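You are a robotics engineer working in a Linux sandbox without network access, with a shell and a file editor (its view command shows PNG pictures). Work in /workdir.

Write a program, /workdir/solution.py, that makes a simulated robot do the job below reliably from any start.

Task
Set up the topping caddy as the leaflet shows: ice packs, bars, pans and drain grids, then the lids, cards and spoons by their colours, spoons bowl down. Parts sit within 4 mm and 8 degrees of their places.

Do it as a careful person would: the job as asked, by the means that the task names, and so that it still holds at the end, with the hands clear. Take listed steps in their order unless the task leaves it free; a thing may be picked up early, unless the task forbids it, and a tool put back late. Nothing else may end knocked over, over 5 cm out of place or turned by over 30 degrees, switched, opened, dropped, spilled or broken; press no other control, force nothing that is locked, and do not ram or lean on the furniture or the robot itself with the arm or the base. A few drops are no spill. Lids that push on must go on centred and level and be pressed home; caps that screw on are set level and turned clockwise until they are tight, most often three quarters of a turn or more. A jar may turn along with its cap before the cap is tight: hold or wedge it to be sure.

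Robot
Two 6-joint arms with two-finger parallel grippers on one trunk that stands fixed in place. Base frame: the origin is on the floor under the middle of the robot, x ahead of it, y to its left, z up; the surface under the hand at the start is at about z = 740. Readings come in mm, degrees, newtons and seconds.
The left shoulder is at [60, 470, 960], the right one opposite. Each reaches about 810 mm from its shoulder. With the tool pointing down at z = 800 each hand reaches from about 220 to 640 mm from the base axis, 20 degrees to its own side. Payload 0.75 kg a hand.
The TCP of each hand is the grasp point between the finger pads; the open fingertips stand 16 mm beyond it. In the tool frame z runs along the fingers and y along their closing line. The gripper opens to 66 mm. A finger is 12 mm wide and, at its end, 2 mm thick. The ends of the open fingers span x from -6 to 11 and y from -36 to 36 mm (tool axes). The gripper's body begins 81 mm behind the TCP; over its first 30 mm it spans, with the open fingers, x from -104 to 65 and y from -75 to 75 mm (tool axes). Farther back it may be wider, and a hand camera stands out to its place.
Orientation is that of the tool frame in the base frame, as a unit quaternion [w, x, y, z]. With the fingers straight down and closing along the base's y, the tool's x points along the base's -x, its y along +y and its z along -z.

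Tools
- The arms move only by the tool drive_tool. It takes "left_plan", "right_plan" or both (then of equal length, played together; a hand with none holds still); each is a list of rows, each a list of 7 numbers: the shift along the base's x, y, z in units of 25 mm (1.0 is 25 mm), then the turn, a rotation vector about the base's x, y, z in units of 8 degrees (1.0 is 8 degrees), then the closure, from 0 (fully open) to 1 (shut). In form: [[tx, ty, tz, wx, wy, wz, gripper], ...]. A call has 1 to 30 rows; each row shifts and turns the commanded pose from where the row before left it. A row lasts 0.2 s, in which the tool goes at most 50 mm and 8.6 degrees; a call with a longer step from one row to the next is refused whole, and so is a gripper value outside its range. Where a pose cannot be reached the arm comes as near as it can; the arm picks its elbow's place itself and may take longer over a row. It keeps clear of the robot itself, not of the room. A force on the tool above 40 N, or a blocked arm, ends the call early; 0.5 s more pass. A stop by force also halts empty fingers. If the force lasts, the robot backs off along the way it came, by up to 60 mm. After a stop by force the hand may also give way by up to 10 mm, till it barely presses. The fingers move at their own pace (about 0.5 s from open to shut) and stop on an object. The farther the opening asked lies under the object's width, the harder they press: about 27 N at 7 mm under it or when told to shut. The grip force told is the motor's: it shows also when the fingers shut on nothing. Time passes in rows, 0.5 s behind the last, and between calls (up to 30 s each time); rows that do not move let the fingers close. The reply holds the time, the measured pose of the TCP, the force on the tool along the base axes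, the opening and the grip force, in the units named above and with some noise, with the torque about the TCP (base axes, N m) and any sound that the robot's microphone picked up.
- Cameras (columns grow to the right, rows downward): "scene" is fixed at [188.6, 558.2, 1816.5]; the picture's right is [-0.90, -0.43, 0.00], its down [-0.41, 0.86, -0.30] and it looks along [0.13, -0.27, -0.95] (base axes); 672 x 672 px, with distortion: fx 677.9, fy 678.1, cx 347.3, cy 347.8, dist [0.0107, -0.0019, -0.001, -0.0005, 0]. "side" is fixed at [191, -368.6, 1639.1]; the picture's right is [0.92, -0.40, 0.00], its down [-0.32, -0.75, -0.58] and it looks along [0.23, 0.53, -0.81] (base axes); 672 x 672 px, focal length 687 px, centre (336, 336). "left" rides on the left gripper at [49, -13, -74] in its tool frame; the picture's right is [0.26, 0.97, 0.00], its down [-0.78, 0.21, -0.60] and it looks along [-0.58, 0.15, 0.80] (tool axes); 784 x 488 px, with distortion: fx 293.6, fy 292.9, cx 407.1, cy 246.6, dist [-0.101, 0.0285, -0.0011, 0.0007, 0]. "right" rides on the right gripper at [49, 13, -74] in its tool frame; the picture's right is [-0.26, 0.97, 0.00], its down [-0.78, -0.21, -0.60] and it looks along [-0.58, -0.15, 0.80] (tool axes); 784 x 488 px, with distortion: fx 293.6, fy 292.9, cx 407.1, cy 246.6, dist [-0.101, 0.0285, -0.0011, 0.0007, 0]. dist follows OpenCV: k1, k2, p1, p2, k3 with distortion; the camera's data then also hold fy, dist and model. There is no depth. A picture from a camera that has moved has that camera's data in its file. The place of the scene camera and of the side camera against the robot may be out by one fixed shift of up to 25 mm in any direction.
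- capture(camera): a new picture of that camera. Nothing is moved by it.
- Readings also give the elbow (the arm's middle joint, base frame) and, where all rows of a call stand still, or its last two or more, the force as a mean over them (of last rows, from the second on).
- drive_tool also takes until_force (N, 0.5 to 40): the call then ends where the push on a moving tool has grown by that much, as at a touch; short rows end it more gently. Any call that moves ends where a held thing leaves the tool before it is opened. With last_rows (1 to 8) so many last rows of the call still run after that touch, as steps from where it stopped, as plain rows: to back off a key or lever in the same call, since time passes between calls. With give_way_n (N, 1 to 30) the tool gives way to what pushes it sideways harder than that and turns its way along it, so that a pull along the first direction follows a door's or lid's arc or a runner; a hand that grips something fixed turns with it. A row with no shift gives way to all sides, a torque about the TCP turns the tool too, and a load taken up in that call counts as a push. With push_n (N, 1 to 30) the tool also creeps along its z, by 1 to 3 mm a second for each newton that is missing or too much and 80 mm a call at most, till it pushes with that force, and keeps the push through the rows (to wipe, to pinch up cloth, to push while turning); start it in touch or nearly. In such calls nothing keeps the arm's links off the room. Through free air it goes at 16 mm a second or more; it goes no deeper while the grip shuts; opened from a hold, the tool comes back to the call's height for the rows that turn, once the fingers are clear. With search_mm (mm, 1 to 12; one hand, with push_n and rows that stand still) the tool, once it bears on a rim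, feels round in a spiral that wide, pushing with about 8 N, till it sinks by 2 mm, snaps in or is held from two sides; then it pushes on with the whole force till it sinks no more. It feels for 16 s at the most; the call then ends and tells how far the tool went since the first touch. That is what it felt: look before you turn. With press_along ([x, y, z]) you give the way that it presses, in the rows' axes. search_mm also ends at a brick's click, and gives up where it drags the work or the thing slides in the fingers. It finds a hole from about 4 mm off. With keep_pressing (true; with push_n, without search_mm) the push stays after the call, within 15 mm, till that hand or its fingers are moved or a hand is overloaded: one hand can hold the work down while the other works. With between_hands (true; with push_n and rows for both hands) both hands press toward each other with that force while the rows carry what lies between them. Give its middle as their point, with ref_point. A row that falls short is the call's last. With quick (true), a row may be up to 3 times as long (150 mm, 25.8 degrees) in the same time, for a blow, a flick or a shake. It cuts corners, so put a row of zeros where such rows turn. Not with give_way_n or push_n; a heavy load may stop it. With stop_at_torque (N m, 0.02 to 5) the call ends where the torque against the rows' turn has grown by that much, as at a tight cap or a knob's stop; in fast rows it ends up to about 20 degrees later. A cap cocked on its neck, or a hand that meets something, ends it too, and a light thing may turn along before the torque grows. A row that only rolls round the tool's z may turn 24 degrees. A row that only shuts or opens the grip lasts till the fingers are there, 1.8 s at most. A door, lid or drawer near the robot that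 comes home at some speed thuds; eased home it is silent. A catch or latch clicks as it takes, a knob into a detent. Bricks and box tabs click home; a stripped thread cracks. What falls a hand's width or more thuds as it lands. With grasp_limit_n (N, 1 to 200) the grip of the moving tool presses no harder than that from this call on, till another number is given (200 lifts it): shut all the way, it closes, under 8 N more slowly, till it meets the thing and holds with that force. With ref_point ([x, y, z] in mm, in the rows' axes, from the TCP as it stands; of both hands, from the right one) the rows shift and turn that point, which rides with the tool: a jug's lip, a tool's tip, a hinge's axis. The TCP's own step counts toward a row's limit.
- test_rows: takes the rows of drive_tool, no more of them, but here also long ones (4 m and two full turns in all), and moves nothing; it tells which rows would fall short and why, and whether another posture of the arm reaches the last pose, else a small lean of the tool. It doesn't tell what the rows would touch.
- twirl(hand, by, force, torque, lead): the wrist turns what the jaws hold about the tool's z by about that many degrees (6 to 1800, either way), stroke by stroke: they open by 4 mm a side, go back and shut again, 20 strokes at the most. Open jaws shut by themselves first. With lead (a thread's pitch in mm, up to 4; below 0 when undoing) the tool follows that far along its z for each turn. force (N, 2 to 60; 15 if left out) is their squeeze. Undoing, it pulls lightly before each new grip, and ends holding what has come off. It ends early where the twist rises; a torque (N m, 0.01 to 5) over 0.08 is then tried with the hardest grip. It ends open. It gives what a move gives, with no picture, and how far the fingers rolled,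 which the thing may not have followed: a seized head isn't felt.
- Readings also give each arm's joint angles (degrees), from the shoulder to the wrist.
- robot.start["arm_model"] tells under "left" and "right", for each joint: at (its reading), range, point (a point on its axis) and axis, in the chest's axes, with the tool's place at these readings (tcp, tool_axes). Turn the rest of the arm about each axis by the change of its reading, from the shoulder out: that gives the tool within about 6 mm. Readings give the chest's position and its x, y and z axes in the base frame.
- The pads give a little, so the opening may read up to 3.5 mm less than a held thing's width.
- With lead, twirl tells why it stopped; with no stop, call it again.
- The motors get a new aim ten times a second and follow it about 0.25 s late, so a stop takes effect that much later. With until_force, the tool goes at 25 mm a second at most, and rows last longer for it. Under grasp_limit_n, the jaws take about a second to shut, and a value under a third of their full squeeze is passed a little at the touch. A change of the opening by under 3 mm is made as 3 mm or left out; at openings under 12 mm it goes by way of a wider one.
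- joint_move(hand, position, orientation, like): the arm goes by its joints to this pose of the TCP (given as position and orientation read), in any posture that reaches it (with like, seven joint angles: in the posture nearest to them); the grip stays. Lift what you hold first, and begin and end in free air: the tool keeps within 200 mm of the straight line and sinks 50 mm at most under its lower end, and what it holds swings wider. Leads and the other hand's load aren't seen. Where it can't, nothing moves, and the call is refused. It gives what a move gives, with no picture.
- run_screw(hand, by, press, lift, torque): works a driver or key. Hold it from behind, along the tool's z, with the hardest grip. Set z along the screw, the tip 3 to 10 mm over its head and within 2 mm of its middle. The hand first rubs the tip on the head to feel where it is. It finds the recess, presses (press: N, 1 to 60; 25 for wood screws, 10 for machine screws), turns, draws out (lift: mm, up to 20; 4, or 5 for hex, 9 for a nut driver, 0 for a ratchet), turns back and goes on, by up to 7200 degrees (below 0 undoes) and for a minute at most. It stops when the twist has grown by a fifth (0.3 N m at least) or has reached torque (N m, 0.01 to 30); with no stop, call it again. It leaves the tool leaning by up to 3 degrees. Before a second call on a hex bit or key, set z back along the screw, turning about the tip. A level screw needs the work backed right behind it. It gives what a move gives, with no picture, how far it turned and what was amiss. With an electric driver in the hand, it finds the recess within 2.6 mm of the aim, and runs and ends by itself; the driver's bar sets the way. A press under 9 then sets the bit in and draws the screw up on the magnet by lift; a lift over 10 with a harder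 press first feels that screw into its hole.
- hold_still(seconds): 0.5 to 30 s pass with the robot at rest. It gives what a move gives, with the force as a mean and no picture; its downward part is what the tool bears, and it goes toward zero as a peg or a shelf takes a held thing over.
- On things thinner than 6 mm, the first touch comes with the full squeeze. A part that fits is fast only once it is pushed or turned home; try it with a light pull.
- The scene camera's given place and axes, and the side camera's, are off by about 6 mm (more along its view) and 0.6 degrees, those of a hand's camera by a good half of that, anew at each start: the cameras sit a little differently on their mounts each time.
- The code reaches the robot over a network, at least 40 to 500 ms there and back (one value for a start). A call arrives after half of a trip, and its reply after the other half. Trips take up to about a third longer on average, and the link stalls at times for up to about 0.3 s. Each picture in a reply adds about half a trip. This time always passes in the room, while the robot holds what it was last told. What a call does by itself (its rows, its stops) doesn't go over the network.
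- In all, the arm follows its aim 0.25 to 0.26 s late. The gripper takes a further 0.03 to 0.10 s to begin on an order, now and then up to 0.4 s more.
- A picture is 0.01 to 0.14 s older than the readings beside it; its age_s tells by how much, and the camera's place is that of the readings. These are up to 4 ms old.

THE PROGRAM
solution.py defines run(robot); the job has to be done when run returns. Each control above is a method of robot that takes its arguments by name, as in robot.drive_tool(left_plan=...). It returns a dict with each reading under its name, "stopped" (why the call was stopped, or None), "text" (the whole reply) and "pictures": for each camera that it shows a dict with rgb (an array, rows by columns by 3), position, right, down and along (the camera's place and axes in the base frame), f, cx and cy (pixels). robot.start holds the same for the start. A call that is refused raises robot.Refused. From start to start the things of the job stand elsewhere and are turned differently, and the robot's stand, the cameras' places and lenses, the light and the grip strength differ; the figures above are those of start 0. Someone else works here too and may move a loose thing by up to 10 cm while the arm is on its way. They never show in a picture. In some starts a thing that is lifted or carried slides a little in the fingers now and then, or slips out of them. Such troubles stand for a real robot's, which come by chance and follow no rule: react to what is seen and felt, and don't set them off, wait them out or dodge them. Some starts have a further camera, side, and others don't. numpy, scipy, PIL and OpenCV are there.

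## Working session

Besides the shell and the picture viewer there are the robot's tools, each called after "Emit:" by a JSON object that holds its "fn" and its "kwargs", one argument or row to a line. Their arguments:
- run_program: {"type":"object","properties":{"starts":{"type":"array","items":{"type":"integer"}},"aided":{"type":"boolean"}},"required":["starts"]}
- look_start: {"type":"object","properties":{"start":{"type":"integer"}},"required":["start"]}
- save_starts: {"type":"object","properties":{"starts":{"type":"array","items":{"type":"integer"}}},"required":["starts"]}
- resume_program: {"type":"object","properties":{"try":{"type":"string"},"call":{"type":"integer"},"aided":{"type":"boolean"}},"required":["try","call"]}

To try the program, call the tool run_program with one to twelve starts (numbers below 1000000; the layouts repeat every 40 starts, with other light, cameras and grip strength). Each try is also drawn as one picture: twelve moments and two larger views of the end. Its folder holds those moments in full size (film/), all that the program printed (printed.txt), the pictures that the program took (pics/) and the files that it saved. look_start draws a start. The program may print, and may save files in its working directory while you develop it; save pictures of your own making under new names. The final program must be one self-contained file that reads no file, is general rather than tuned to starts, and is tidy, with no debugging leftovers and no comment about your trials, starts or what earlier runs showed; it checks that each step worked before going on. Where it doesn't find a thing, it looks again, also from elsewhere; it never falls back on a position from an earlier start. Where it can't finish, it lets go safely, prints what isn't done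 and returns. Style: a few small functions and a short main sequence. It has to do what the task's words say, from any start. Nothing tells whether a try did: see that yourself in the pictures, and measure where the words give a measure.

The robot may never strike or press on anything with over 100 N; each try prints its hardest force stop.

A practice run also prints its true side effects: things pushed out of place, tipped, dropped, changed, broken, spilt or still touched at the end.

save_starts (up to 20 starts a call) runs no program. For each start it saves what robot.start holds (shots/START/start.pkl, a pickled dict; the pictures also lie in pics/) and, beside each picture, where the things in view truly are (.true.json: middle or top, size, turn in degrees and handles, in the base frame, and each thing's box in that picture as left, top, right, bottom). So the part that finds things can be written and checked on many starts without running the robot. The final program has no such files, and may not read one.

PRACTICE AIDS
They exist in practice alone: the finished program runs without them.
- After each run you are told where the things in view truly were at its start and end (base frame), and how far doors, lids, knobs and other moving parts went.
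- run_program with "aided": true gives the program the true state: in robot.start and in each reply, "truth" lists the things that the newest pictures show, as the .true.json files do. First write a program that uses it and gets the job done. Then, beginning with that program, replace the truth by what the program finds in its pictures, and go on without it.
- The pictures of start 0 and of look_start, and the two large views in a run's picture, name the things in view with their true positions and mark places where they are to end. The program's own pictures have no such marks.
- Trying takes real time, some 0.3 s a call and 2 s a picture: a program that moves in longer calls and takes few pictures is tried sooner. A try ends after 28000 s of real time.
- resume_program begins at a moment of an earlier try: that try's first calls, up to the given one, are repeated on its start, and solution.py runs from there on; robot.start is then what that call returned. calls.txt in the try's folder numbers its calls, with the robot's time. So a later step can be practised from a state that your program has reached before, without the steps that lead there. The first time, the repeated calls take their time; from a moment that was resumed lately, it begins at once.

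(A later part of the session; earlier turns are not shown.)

View /workdir/v/a.png

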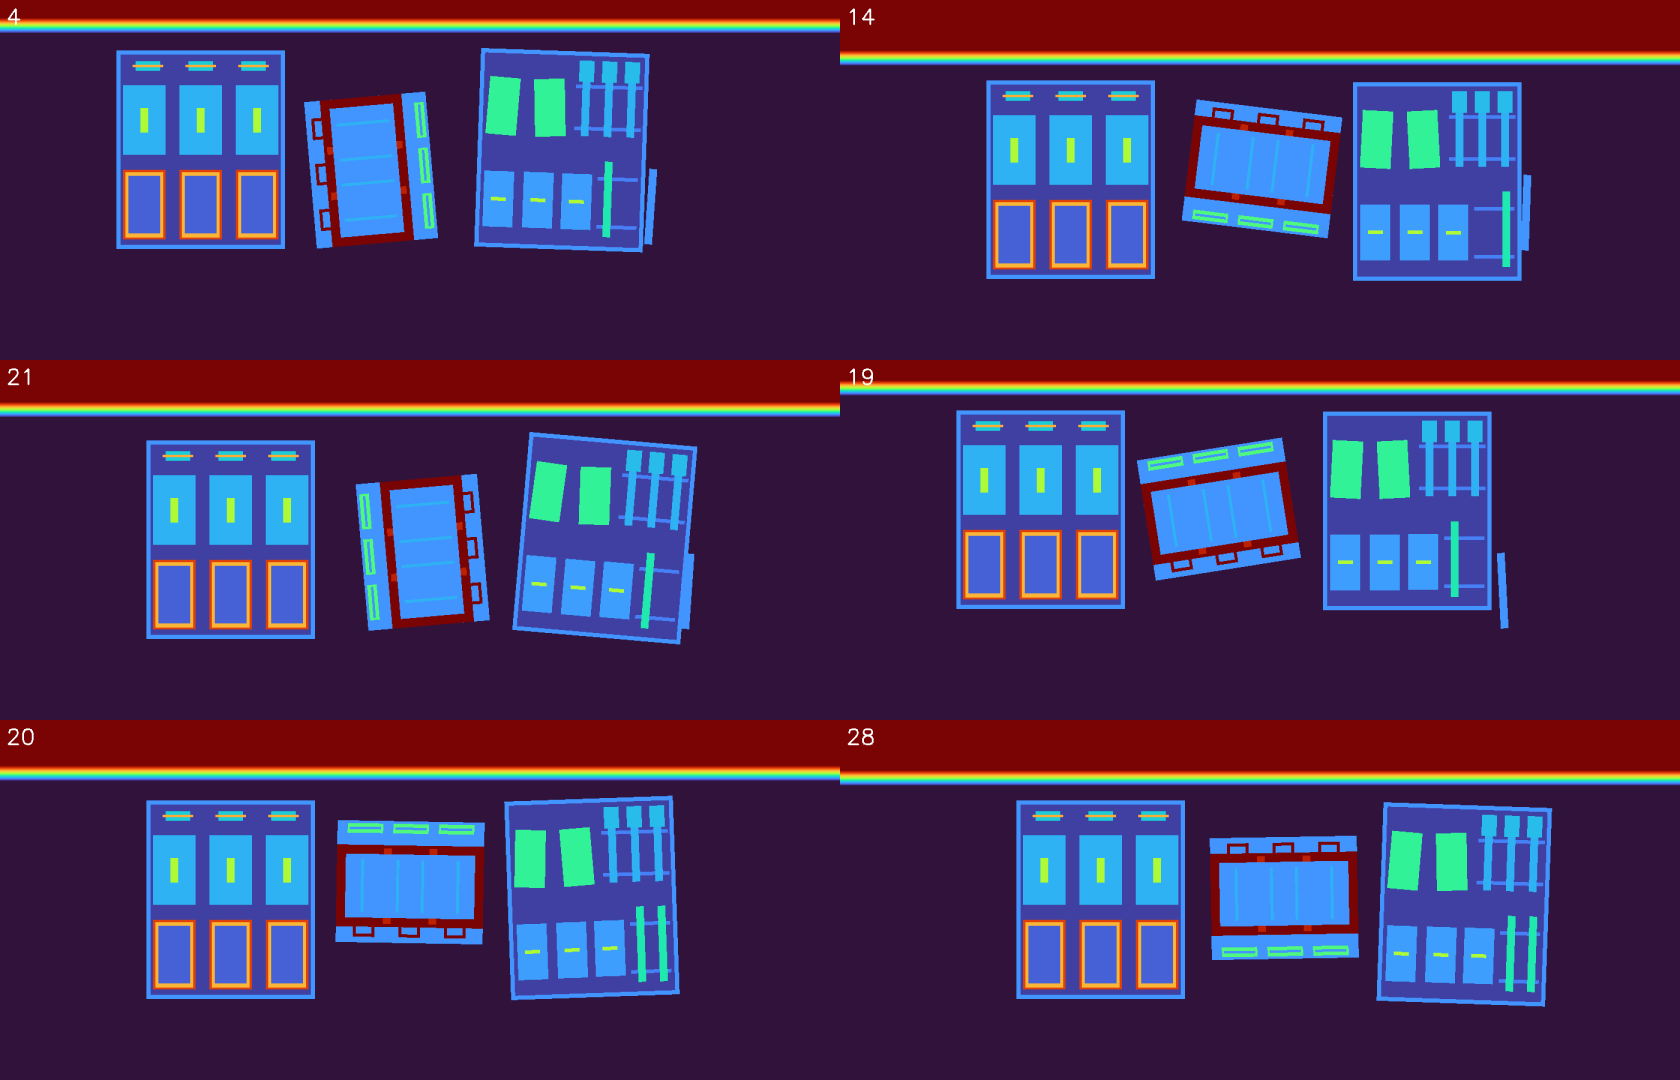

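```bash
cd /workdir && wc -l src/* && cat src/a_geometry.py src/b_shapes.py src/c_vision.py
```

```text
   75 src/a_geometry.py
  210 src/b_shapes.py
  289 src/c_vision.py
  202 src/d_arm.py
  131 src/e_table.py
  232 src/f_plan.py
  172 src/g_find.py
  129 src/h_hands.py
   65 src/i_job.py
 1505 total
"""Sets up the topping caddy: ice packs, bars, pans, drain grids, lids, cards and spoons.

Lengths are in mm and angles in degrees. A pose is a 4 x 4 matrix, in the base frame unless
its name says otherwise. Everything is found by fitting its shape to hand-camera pictures.
"""
import functools
import itertools
from dataclasses import dataclass, field, replace

import cv2
import numpy as np

TABLE = 740.0
TRAY_FLOOR = TABLE + 4
UP = np.array([0.0, 0.0, 1.0])


# ---------------------------------------------------------------- poses

def rotation(vector):
    return cv2.Rodrigues(np.radians(np.asarray(vector, float)))[0]


def pose(at=(0, 0, 0), turn=(0, 0, 0)):
    """The pose at a point, turned by a rotation vector or a rotation matrix."""
    matrix = np.eye(4)
    matrix[:3, :3] = turn if np.ndim(turn) == 2 else rotation(turn)
    matrix[:3, 3] = at
    return matrix


def turned(x=0.0, y=0.0, z=0.0):
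    return pose(turn=(x, y, z))


def raised(place, height):
    return pose((0, 0, height)) @ place


def invert(place):
    return pose(-place[:3, :3].T @ place[:3, 3], place[:3, :3].T)


def carry(place, points):
    return np.asarray(points, float) @ place[:3, :3].T + place[:3, 3]


def from_twist(vector):
    return pose(vector[:3], vector[3:])


def to_twist(place):
    return np.r_[place[:3, 3], np.degrees(cv2.Rodrigues(place[:3, :3].copy())[0].ravel())]


def offset(origin, place):
    """Shift and turn of a pose, in the axes of another."""
    return to_twist(invert(origin) @ place)


def yaw_of(place):
    return np.degrees(np.arctan2(place[1, 0], place[0, 0]))


def tilt_of(place):
    return np.degrees(np.arccos(np.clip(place[2, 2], -1, 1)))


def squared_up(axes):
    u, _, v = np.linalg.svd(np.array(axes, float).T)
    return u @ v


def unit(vectors):
    return vectors / (np.linalg.norm(vectors, axis=-1, keepdims=True) + 1e-12)


# ---------------------------------------------------------------- shapes

def box(x, y, z):
    """A box from three spans; a single number spans that far to both sides of zero."""
    return np.array([(-s, s) if np.isscalar(s) else sorted(s) for s in (x, y, z)], float).T


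def corners(block):
    return np.array(list(itertools.product(*block.T)))


def line(start, end, step=3.0):
    """Samples of a straight edge: rows of point and direction."""
    start, end = np.array(start, float), np.array(end, float)
    count = max(1, round(np.linalg.norm(end - start) / step))
    points = start + (np.arange(count)[:, None] + 0.5) / count * (end - start)
    return np.hstack([points, np.tile(unit(end - start), (count, 1))])


def rounded(x, y, z, radius, facets=5):
    """The corner points of a level rectangle with round corners."""
    points = []
    for quarter, (sx, sy) in enumerate([(1, 1), (-1, 1), (-1, -1), (1, -1)]):
        for angle in np.radians(90 * quarter + np.linspace(0, 90, facets)):
            points.append((sx * (x - radius) + radius * np.cos(angle),
                           sy * (y - radius) + radius * np.sin(angle), z))
    return np.array(points)


def ring(x, y, z, radius=0.0, step=3.0):
    points = rounded(x, y, z, radius, 4 if radius else 1)
    return np.vstack([line(a, b, step) for a, b in zip(points, np.roll(points, -1, 0))])


def walls(outer, inner, z, at=(0, 0)):
    """The four boxes between two rectangles, each given by its half sizes."""
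    sides = [box((s * inner[0], s * outer[0]), outer[1], z) for s in (-1, 1)]
    sides += [box(outer[0], (s * inner[1], s * outer[1]), z) for s in (-1, 1)]
    return [side + (*at, 0) for side in sides]


def creases(blocks, step):
    """Samples of the edges that the union of some boxes really has."""
    blocks, samples = np.array(blocks), []
    for block in blocks:
        for a, b in itertools.combinations(corners(block), 2):
            if np.count_nonzero(a - b) != 1 or np.linalg.norm(a - b) < 5:
                continue
            edge = line(a, b, step)
            u, v = 0.2 * np.eye(3)[a == b]
            around = edge[:, None, None, :3] + np.array([u + v, u - v, v - u, -u - v])[:, None]
            filled = ((around > blocks[:, 0]) & (around < blocks[:, 1])).all(3).any(2).sum(1)
            samples.append(edge[filled % 2 == 1])
    return np.vstack(samples)


@dataclass(eq=False)
class Shape:
    """A kind of thing as it lies flat: z up, y along it, the origin under its middle."""
    name: str
    blocks: list                # boxes that fill it roughly
    edges: np.ndarray = None    # grey things are known by their edges,
    hulls: list = None          # coloured things by the outline of their convex pieces
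    marks: np.ndarray = None    # the level edges, or the points in and around it, to search for
    turns: tuple = (0, 180)     # the turns about z that leave it the same

    def __post_init__(self):
        self.blocks = np.array(self.blocks)
        self.bounds = np.array([self.blocks[:, 0].min(0), self.blocks[:, 1].max(0)])


def in_and_around(inside, around):
    return np.vstack([np.c_[inside, np.full(len(inside), 1 / len(inside))],
                      np.c_[around, np.full(len(around), -1 / len(around))]])


LANES = {"yellow": -76.0, "green": 0.0, "red": 76.0}    # along the caddy, as on the leaflet


def caddy_shape():
    blocks = [box(122, (-108, 94), (0, 12)), *walls((122, 67.7), (108.2, 53.6), (0, 58))]
    for side in (-1, 1):
        blocks += [box((side * 108.2, side * 122), 67.7, (58, 70)),
                   box(122, (side * 63.6, side * 67.7), (58, 70))]
        blocks += [box(x, (side * 53.6, side * 67.7), (58, 70))
                   for x in ((-122, -44.8), (-31.2, 31.2), (44.8, 122))]
        blocks += [box(1.9, 43.5, (12, 15)) + (side * x, 0, 0) for x in (20.8, 79.6)]
    for x in LANES.values():
        blocks += walls((17.5, 10.5), (13.5, 6.5), (10, 70), (x, 74.1))
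        blocks += walls((29, 7.5), (26.2, 2.5), (10, 26), (x, -96.1))
    edges = creases(blocks, 7)
    return Shape("caddy", blocks, edges, marks=edges[edges[:, 2] > 69.9], turns=(0,))


def tray_shape():
    blocks = [box(140, 165, (0, 4)), *walls((140, 165), (134, 159), (0, 12))]
    return Shape("tray", blocks, ring(140, 165, 10, 15, 8), marks=ring(140, 165, 10, 15, 16))


def rails_shape():
    """The strips in a tray that the spoons and bars lie on."""
    blocks = [box((20, 130), (y - 2.5, y + 2.5), (4, 10)) for y in (37.5, 107.5)]
    blocks += [box((62, 128), (y - 2.5, y + 2.5), (4, 10)) for y in (-45.5, -125.5)]
    return Shape("rails", blocks, creases(blocks, 4))


def smooth_box(block, radius, corner):
    """The corner points of a box with rounded edges."""
    (x, y, z), middle = (block[1] - block[0]) / 2, block.mean(0)
    levels = [(radius * (1 - np.cos(a)), z - radius * (1 - np.sin(a))) for a in np.radians([0, 30, 60, 90])]
    return middle + np.vstack([rounded(x - inset, y - inset, side * height, corner - inset)
                               for inset, height in levels for side in (-1, 1)])


def ice_shape():
    blocks = [box(25, 47.5, (0, 20))]
    marks = in_and_around(ring(21, 43, 14, 0, 12)[:, :3], ring(33, 55, 14, 0, 14)[:, :3])
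    return Shape("ice pack", blocks, hulls=[smooth_box(blocks[0], 4, 5.5)], marks=marks)


def bar_shape():
    blocks = [box(6, 62.5, (0, 12))]
    ends = creases(blocks, 0.8)
    edges = [ends[abs(ends[:, 4]) < 0.5], *(line((x, -60, z), (x, 60, z), 4) for x in (-6, 6) for z in (0, 12))]
    return Shape("bar", blocks, np.vstack(edges), marks=ring(6, 62.5, 12, 0, 4))


def pan_shape():
    blocks = [box(29.5, 51, (0, 3)), *walls((29.5, 51), (27, 48.5), (0, 39)),
              *walls((35, 57.5), (27, 48.5), (36, 39)), *walls((35, 57.5), (32.3, 54.8), (36, 50))]
    edges = [ring(35, 57.5, 50, 9), ring(32.3, 54.8, 50, 6.5), ring(27, 48.5, 39, 7),
             ring(35, 57.5, 36, 9)]
    return Shape("pan", blocks, np.vstack(edges), marks=np.vstack(edges[:3])[::3])


def grid_shape():
    blocks = [box(24.5, 46, (0, 9)), box(12, 2.5, (9, 29))]
    slots = np.vstack([line((-20, y + side, 9), (20, y + side, 9), 5)
                       for y in 8.6 * np.arange(-4.5, 5) for side in (-1.25, 1.25)])
    plate, tab = ring(24.5, 46, 9), creases(blocks[1:], 3)
    return Shape("drain grid", blocks, np.vstack([plate, slots, tab[tab[:, 2] > 10]]),
                 marks=np.vstack([plate[::2], slots[::3]]))


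def lid_shape():
    blocks = [box(31, 53.5, (0, 8)), box(35, 57.5, (8, 11)), box(6, 20, (11, 29))]
    hulls = [np.vstack([rounded(35, 57.5, z, 7.5) for z in (8, 11)]),
             np.vstack([rounded(31, 53.5, z, 6) for z in (0, 8)]), corners(blocks[2])]
    marks = in_and_around(ring(30, 52, 10, 0, 14)[:, :3], ring(41, 63, 10, 0, 16)[:, :3])
    return Shape("lid", blocks, hulls=hulls, marks=marks)


def card_shape():
    blocks = [box(25, 1.5, (0, 40))]
    inside = [(x, 0, z) for x in np.linspace(-22, 22, 7) for z in (19, 37)]
    around = [(x, 0, z) for x in (-31, 31) for z in (19, 37)] + [(x, 0, 52) for x in (-16, 0, 16)]
    around += [(x, 0, -14) for x in (-16, 0, 16)]
    return Shape("card", blocks, hulls=[corners(blocks[0])], marks=in_and_around(inside, around))


def spoon_shape():
    """The bowl lies at -y with its hollow up."""
    blocks = [box(6, (-30, 62.5), (2.5, 7.5)), box(12, (-62.5, -28), (0.5, 8.5))]
    bowl = [(11.9 * size * np.cos(a), 17.4 * size * np.sin(a) - 45.1, z)
            for a in np.radians(np.arange(0, 360, 15)) for size, z in ((1, 8.3), (0.95, 4.5), (0.55, 0.5))]
    inside = [(0, y, 6) for y in range(-20, 60, 9)] + [(x, -46, 8) for x in (-8, -8, 8, 8)]
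    around = [(x, y, 6) for x in (-12, 12) for y in range(-15, 60, 14)] + [(0, 69, 6), (0, -69, 6)]
    return Shape("spoon", blocks, hulls=[smooth_box(blocks[0], 1.5, 1.6), np.array(bowl)],
                 marks=in_and_around(inside, around), turns=(0,))


CADDY, TRAY, RAILS = caddy_shape(), tray_shape(), rails_shape()
ICE, BAR, PAN, GRID = ice_shape(), bar_shape(), pan_shape(), grid_shape()
LID, CARD, SPOON = lid_shape(), card_shape(), spoon_shape()
HOLDER = Shape("card holder", [box(20, (side * 2, side * 7.5), (0, 14)) for side in (-1, 1)])


@dataclass(eq=False)
class Thing:
    shape: Shape
    colour: str = None
    place: np.ndarray = None    # None while it is held or lost
    near: np.ndarray = None     # the point where it was last known to be

    def __str__(self):
        return f"{self.colour or ''} {self.shape.name}".strip()


# One finger in tool axes, with y counted from its pad.
TIP = 16.0
FINGER_EDGES = [((7.5, 0, 16), (-2.3, 0, 16)), ((-2.3, 0, 16), (-25.8, 6.4, -52)),
                ((7.25, 2.2, 16), (19.2, 26.6, -42)), ((7.5, 0, 16), (18.7, 6.2, -42)),
                ((1.85, 1.6, -4), (-18.2, 7.2, -56)), ((1.85, 1.6, -4), (9.8, 6.25, -45))]
FINGER_PIECES = [
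    np.array([(7.5, 0, 16), (-2.3, 0, 16), (7.3, 2.2, 16), (-2.3, 2.2, 16), (18.7, 6.2, -42),
              (19.2, 26.6, -42), (-25.8, 6.4, -52), (-25.8, 30, -52)]),
    np.array([(14 + 13.2 * np.cos(a), y, 13.2 * np.sin(a) - 53)
              for a in np.radians(np.arange(0, 360, 30)) for y in (7, 29)]),
    np.array([(x, y, z) for x, z in ((-28, -52), (18, -52), (22, -81), (-28, -81)) for y in (6.5, 30)])]


def both_fingers(points, gap):
    return [(np.asarray(points) + (0, gap / 2, 0)) * (1, side, 1) for side in (-1, 1)]


def fingers_shape(gap):
    edges = [line(*ends, 2) for edge in FINGER_EDGES for ends in both_fingers(edge, gap)]
    return Shape("fingers", [box(1, 1, (-100, -99))], np.vstack(edges))


# ---------------------------------------------------------------- pictures

CHANNELS = {"red": [0], "green": [1], "blue": [2], "yellow": [0, 1]}
RANDOM = np.random.default_rng(0)
BLOOM = 0.3    # by how many mm a thing may look larger or smaller than it is


def camera_pose(data):
    return pose(data["position"], squared_up([data["right"], data["down"], data["along"]]))


def tint(rgb, colour):
    """How strongly each pixel has a colour, whatever its brightness."""
    high = rgb[..., CHANNELS[colour]].min(-1)
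    low = np.delete(rgb, CHANNELS[colour], -1).max(-1)
    return (high - low) / (high + low + 20) - (0.1 if colour == "yellow" else 0)


def slopes(image):
    return [cv2.Sobel(image, -1, *order, scale=1 / 8) for order in ((1, 0), (0, 1))]


def edge_tensor(rgb):
    """Products xx, xy and yy of the brightness slopes, relative to the local brightness."""
    light = cv2.GaussianBlur(rgb, (0, 0), 4) + 30
    x, y = (slope / light for slope in slopes(cv2.GaussianBlur(rgb, (0, 0), 0.8)))
    return np.dstack([(x * x).mean(2), (x * y).mean(2), (y * y).mean(2)])


def sample(image, pixels, how=cv2.INTER_LINEAR):
    return cv2.remap(image, pixels.astype(np.float32), None, how, borderMode=cv2.BORDER_REPLICATE)


class View:
    """A picture, the pose of its camera and the pixels that the fingers leave clear."""

    def __init__(self, data, place, fingers=()):
        self.data, self.place = data, place
        self.rgb = data["rgb"][..., :3].astype(np.float32)
        self.clear = np.zeros(self.rgb.shape[:2], np.uint8)
        self.clear[3:-3, 3:-3] = 1
        self.layers = {}
        if len(fingers):
            self.clear &= ~self.covered(fingers)

    def seen_from(self, place):
        """The same picture, with its camera's pose given in another frame."""
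        view = object.__new__(View)
        view.__dict__.update(self.__dict__, place=place)
        return view

    def covered(self, pieces):
        """The pixels behind convex pieces that are given in the camera's axes."""
        mask = np.zeros_like(self.clear)
        for piece in pieces:
            pairs = np.array(list(itertools.combinations(piece, 2)))
            share = np.linspace(0, 1, 12)[:, None, None]
            points = (pairs[:, 0] * share + pairs[:, 1] * (1 - share)).reshape(-1, 3)
            points = points[points[:, 2] > 3]
            hull = cv2.convexHull((points[:, :2] / points[:, 2:]).astype(np.float32))[:, 0]
            rim = np.vstack([np.linspace(a, b, 20) for a, b in zip(hull, np.roll(hull, -1, 0))])
            cv2.fillPoly(mask, [self.project(np.c_[rim, np.ones(len(rim))]).astype(np.int32)], 1)
        return cv2.dilate(mask, np.ones((9, 9), np.uint8))

    def project(self, points):
        """Pixels of points that are given in the camera's axes."""
        depth = np.maximum(points[..., 2], 1e-3)
        x, y = points[..., 0] / depth, points[..., 1] / depth
        k1, k2, p1, p2, k3 = self.data.get("dist", np.zeros(5))
        r = np.minimum(x * x + y * y, 3.5)
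        scale = 1 + r * (k1 + r * (k2 + r * k3))
        u = x * scale + 2 * p1 * x * y + p2 * (r + 2 * x * x)
        v = y * scale + 2 * p2 * x * y + p1 * (r + 2 * y * y)
        u, v = self.data["f"] * u, self.data.get("fy", self.data["f"]) * v
        return np.clip(np.stack([u + self.data["cx"], v + self.data["cy"]], -1), -9000, 9000)

    def pixels(self, points):
        return self.project(carry(invert(self.place), points))

    def shows(self, pixels):
        height, width = self.clear.shape
        spot = np.clip(np.rint(pixels), 0, (width - 1, height - 1)).astype(int)
        return self.clear[spot[..., 1], spot[..., 0]] > 0

    def layer(self, colour):
        """The slopes of a colour, or without one the edge tensor, and their noise level."""
        if colour not in self.layers:
            if colour:
                layer = np.dstack(slopes(cv2.GaussianBlur(tint(self.rgb, colour), (0, 0), 0.9)))
                self.layers[colour] = layer, 0.015
            else:
                layer = edge_tensor(self.rgb)
                noise = np.sqrt(np.median((layer[..., 0] + layer[..., 2])[self.clear > 0]))
                self.layers[colour] = layer, 1.6 * noise + 0.002
        return self.layers[colour]

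    def edges_near(self, pixels, normals, reach, colour):
        """Where edges cross the normals through some pixels: their distances and weights."""
        layer, noise = self.layer(colour)
        steps = np.arange(-reach - 1, reach + 1.1, 1.0 if reach > 8 else 0.5)
        x, y = normals[:, :1], normals[:, 1:]
        track = pixels[:, None] + steps[:, None] * normals[:, None]
        aside = 1.5 * np.hstack([-y, x])[:, None]
        values = sum(sample(layer, track + k * aside, cv2.INTER_CUBIC) for k in (-1, 0, 1)) / 3
        if colour:
            across = -(values[..., 0] * x + values[..., 1] * y)
            whole = np.hypot(values[..., 0], values[..., 1])
        else:
            across = values[..., 0] * x * x + 2 * values[..., 1] * x * y + values[..., 2] * y * y
            across, whole = np.sqrt(abs(across)), np.sqrt(abs(values[..., 0] + values[..., 2]))
        before, here, after = across[:, :-2], across[:, 1:-1], across[:, 2:]
        peak = (here > before) & (here >= after) & (here > noise) & (here > 0.9 * whole[:, 1:-1])
        weight = peak * self.shows(track[:, 1:-1]) * here / (abs(here) + 2 * noise)
        nudge = 0.5 * (before - after) / np.minimum(before - 2 * here + after, -1e-9)
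        where = steps[1:-1] + np.clip(nudge, -0.5, 0.5) * (steps[1] - steps[0])
        best = np.argsort(-weight, 1)[:, :2 + int(reach // 5)]
        return np.take_along_axis(where, best, 1), np.take_along_axis(weight, best, 1)


# ---------------------------------------------------------------- fitting a shape to pictures

def hidden(points, eye, blocks, margin):
    """Whether boxes, grown by a margin, stand between points and the eye."""
    rays = (eye - points)[:, None] + 1e-9
    a = (blocks[:, 0] - margin - points[:, None]) / rays
    b = (blocks[:, 1] + margin - points[:, None]) / rays
    enter, leave = np.minimum(a, b).max(2), np.maximum(a, b).min(2)
    return ((enter < leave) & (leave > 1e-3) & (enter < 1)).any(1)


def outline(hulls, in_camera):
    """Samples of the outline of convex pieces, running clockwise in the picture."""
    def flat(points):
        points = carry(in_camera, points)
        return points[:, :2] / np.maximum(points[:, 2:], 1)

    rims = [hull[cv2.convexHull(flat(hull).astype(np.float32), returnPoints=False)[:, 0]]
            for hull in hulls]
    samples = []
    for rim in rims:
        ends = np.roll(rim, -1, 0)
        run = np.r_[0, np.cumsum(np.linalg.norm(flat(ends) - flat(rim), axis=1))]
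        spots = np.linspace(0, run[-1], int(np.clip(run[-1] * 80, 40, 160)), endpoint=False)
        side = np.searchsorted(run, spots, "right") - 1
        share = (spots - run[side]) / (run[side + 1] - run[side])
        edge = np.hstack([rim[side] + share[:, None] * (ends - rim)[side], unit(ends - rim)[side]])
        for other in (flat(other) for other in rims if other is not rim):
            along, to = np.roll(other, -1, 0) - other, flat(edge[:, :3])[:, None] - other
            edge = edge[(along[:, 0] * to[..., 1] < along[:, 1] * to[..., 0]).any(1)]
        samples.append(edge)
    return np.vstack(samples)


def visible_edges(shape, place, view, others):
    """The points of a shape's edges that a view should show, with their pixels and normals."""
    eye = view.place[:3, 3]
    if shape.hulls:
        edges = outline(shape.hulls, invert(view.place) @ place)
    else:
        edges = shape.edges
        edges = edges[~hidden(edges[:, :3], carry(invert(place), eye), shape.blocks, -0.4)]
    points = carry(place, edges[:, :3])
    pixels = view.pixels(points)
    along = view.pixels(carry(place, edges[:, :3] + 0.1 * edges[:, 3:])) - pixels
    keep = view.shows(pixels) & (carry(invert(view.place), points)[:, 2] > 20)
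    keep &= np.linalg.norm(along, axis=1) > (0 if shape.hulls else 0.03)
    for other in others:
        back = invert(other.place)
        local, local_eye = carry(back, points), carry(back, eye)
        near = np.flatnonzero(keep & hidden(local, local_eye, other.shape.bounds[None], 1))
        keep[near] = ~hidden(local[near], local_eye, other.shape.blocks, 0.5)
    along = unit(along[keep])
    return points[keep], pixels[keep], np.c_[along[:, 1], -along[:, 0]]


def edge_gains(view, points, pixels, normals, frame, body):
    """How far edge points move along their normals as a body shifts, turns in a frame, or swells."""
    pull = np.stack([((view.pixels(points + 0.05 * axis) - pixels) * normals).sum(1) / 0.05 for axis in np.eye(3)], 1)
    bounds, local = body.shape.bounds, carry(invert(body.place), points)
    swell = (pull @ body.place[:3, :3]) * (2 * local - bounds.sum(0)) / (bounds[1] - bounds[0])
    pull = pull @ frame[:3, :3]
    return np.c_[pull, np.radians(np.cross(carry(invert(frame), points), pull)), swell.sum(1)]


@dataclass
class Fit:
    place: np.ndarray
    support: float = 0.0            # the share of the expected edges that the pictures show
    count: int = 0                  # how many edge points were expected
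    certainty: np.ndarray = None    # the pose's information matrix, from the pictures alone


def snap(twists, gains, where, weight, spread, blurs):
    """Draws each of many pose guesses onto the edges near it; gives the best and its certainty."""
    pairs = (gains[:, :, None] * gains[:, None]).reshape(len(gains), -1)
    for blur in blurs:
        miss = where - (twists @ gains.T)[..., None]
        near = weight / (1 + (miss / blur) ** 2) ** 2
        total = near.sum(2) + 1e-9
        trust = total / (total + 0.3) / (2 * max(blur, 1) ** 2)
        goal = (near * where).sum(2) / total
        certainty = (trust @ pairs).reshape(-1, len(spread), len(spread))
        twists = np.linalg.solve(certainty + np.diag(spread ** -2), ((trust * goal) @ gains)[..., None])[..., 0]
    best = np.argmax(near.max(2).sum(1) - 0.01 * len(gains) * ((twists / spread) ** 2).sum(1))
    return twists[best], certainty[best]


def fit(thing, views, guess, spread, others=(), frame=None):
    """Fits a thing to views. Its guessed pose may be off by spread, along and about a frame."""
    frame = guess if frame is None else frame
    spread, twist = np.r_[spread, BLOOM], np.zeros(7)
    result = Fit(guess)
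    for share, tries in ((1.0, 120), (0.35, 40), (0.05, 1), (0.0, 1)):
        seen = [(view, *visible_edges(thing.shape, result.place, view, others)) for view in views]
        seen = [entry for entry in seen if len(entry[1])]
        if sum(len(entry[1]) for entry in seen) < 12:
            return Fit(guess)
        gains = np.vstack([edge_gains(*entry, frame, Thing(thing.shape, place=result.place)) for entry in seen])
        blur = share * np.percentile(np.linalg.norm(gains * spread, axis=1), 80)
        reach = np.clip(np.ceil(2.5 * blur), 4, 45)
        where, weight = map(np.vstack, zip(*(view.edges_near(pixels, normals, reach, thing.colour)
                                             for view, _, pixels, normals in seen)))
        where += (gains[:, :6] @ twist[:6])[:, None]
        some = slice(None, None, 1 + len(gains) // 300 if tries > 1 else 1)
        twists = twist + share * spread * RANDOM.normal(size=(tries, 7)) * (np.arange(tries) > 0)[:, None]
        blurs = np.geomspace(np.clip(blur / 2, 1.2, 6), 1, 7)
        twist, certainty = snap(twists, gains[some], where[some], weight[some], spread, blurs)
        found = ((abs(where - (gains @ twist)[:, None]) < 1.3) & (weight > 0)).any(1)
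        place = frame @ from_twist(twist[:6]) @ invert(frame) @ guess
        result = Fit(place, found.mean(), len(found), certainty[:6, :6])
    return result


# ---------------------------------------------------------------- searching the table

CELL = 2


def level_grid(area, height, step):
    (x0, x1), (y0, y1) = area
    x, y = np.meshgrid(np.arange(x0, x1, step), np.arange(y0, y1, step))
    return np.dstack([x, y, np.full(x.shape, height)])


def top_view(views, area, height, colour):
    """What the views show on a level plane: a colour's share, or edges as doubled directions."""
    total = count = 0
    for view in views:
        points = level_grid(area, height, CELL if colour else CELL / 2)
        pixels = view.pixels(points)
        rays = view.place[:3, 3] - points
        weight = view.shows(pixels) * (rays[..., 2] / np.linalg.norm(rays, axis=2)) ** 4
        if colour:
            value = np.clip(tint(sample(view.rgb, pixels), colour) / 0.1 - 0.8, 0, 1)[..., None]
        else:
            xx, xy, yy = cv2.split(cv2.blur(edge_tensor(sample(view.rgb, pixels)), (3, 3)))
            value = np.dstack([xx - yy, 2 * xy]) / (xx + yy + (2.5 * view.layer(None)[1]) ** 2)[..., None]
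        total, count = total + value * weight[..., None], count + weight
    result = (total / (count[..., None] + 0.02)).astype(np.float32)
    return result if colour else result[::2, ::2]


def search(thing, views, area, ground, most):
    """The likeliest poses of a thing that lies flat in an area of the table."""
    marks, margin = thing.shape.marks, int(np.linalg.norm(thing.shape.marks[:, :2], axis=1).max() / CELL) + 2
    wide = np.array(area) + np.array([-margin, margin]) * CELL
    levels = {z: top_view(views, wide, ground + z, thing.colour) for z in np.unique(marks[:, 2])}
    rows, columns = np.array(next(iter(levels.values())).shape[:2]) - 2 * margin
    best, best_yaw = np.full((rows, columns), -1, np.float32), np.zeros((rows, columns))
    for yaw in np.arange(0, 360 / len(thing.shape.turns), min(6, 110 / margin)):
        spots = margin + np.rint(carry(turned(z=yaw), marks[:, :3])[:, :2] / CELL).astype(int)
        score, layers = np.zeros((rows, columns), np.float32), {}
        for (column, row), mark in zip(spots, marks):
            key = mark[2], round(mark[3], 3) if thing.colour else round(np.degrees(np.arctan2(mark[4], mark[3])) % 180)
            if key not in layers:
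                if thing.colour:
                    layers[key] = levels[key[0]][..., 0] * key[1]
                else:
                    double = np.radians(2 * (key[1] + yaw))
                    layer = levels[key[0]] @ -np.float32([np.cos(double), np.sin(double)])
                    layers[key] = cv2.dilate(layer, np.ones((2, 2), np.uint8)) / len(marks)
            score += layers[key][row:row + rows, column:column + columns]
        best_yaw[score > best], best = yaw, np.maximum(best, score)
    peaks = np.argwhere((best == cv2.dilate(best, np.ones((9, 9), np.uint8))) & (best > 0.1))
    peaks = sorted(map(tuple, peaks), key=lambda peak: -best[peak])[:most]
    return [(best[row, column], pose((area[0][0] + CELL * column, area[1][0] + CELL * row, ground),
                                     (0, 0, best_yaw[row, column]))) for row, column in peaks]
```

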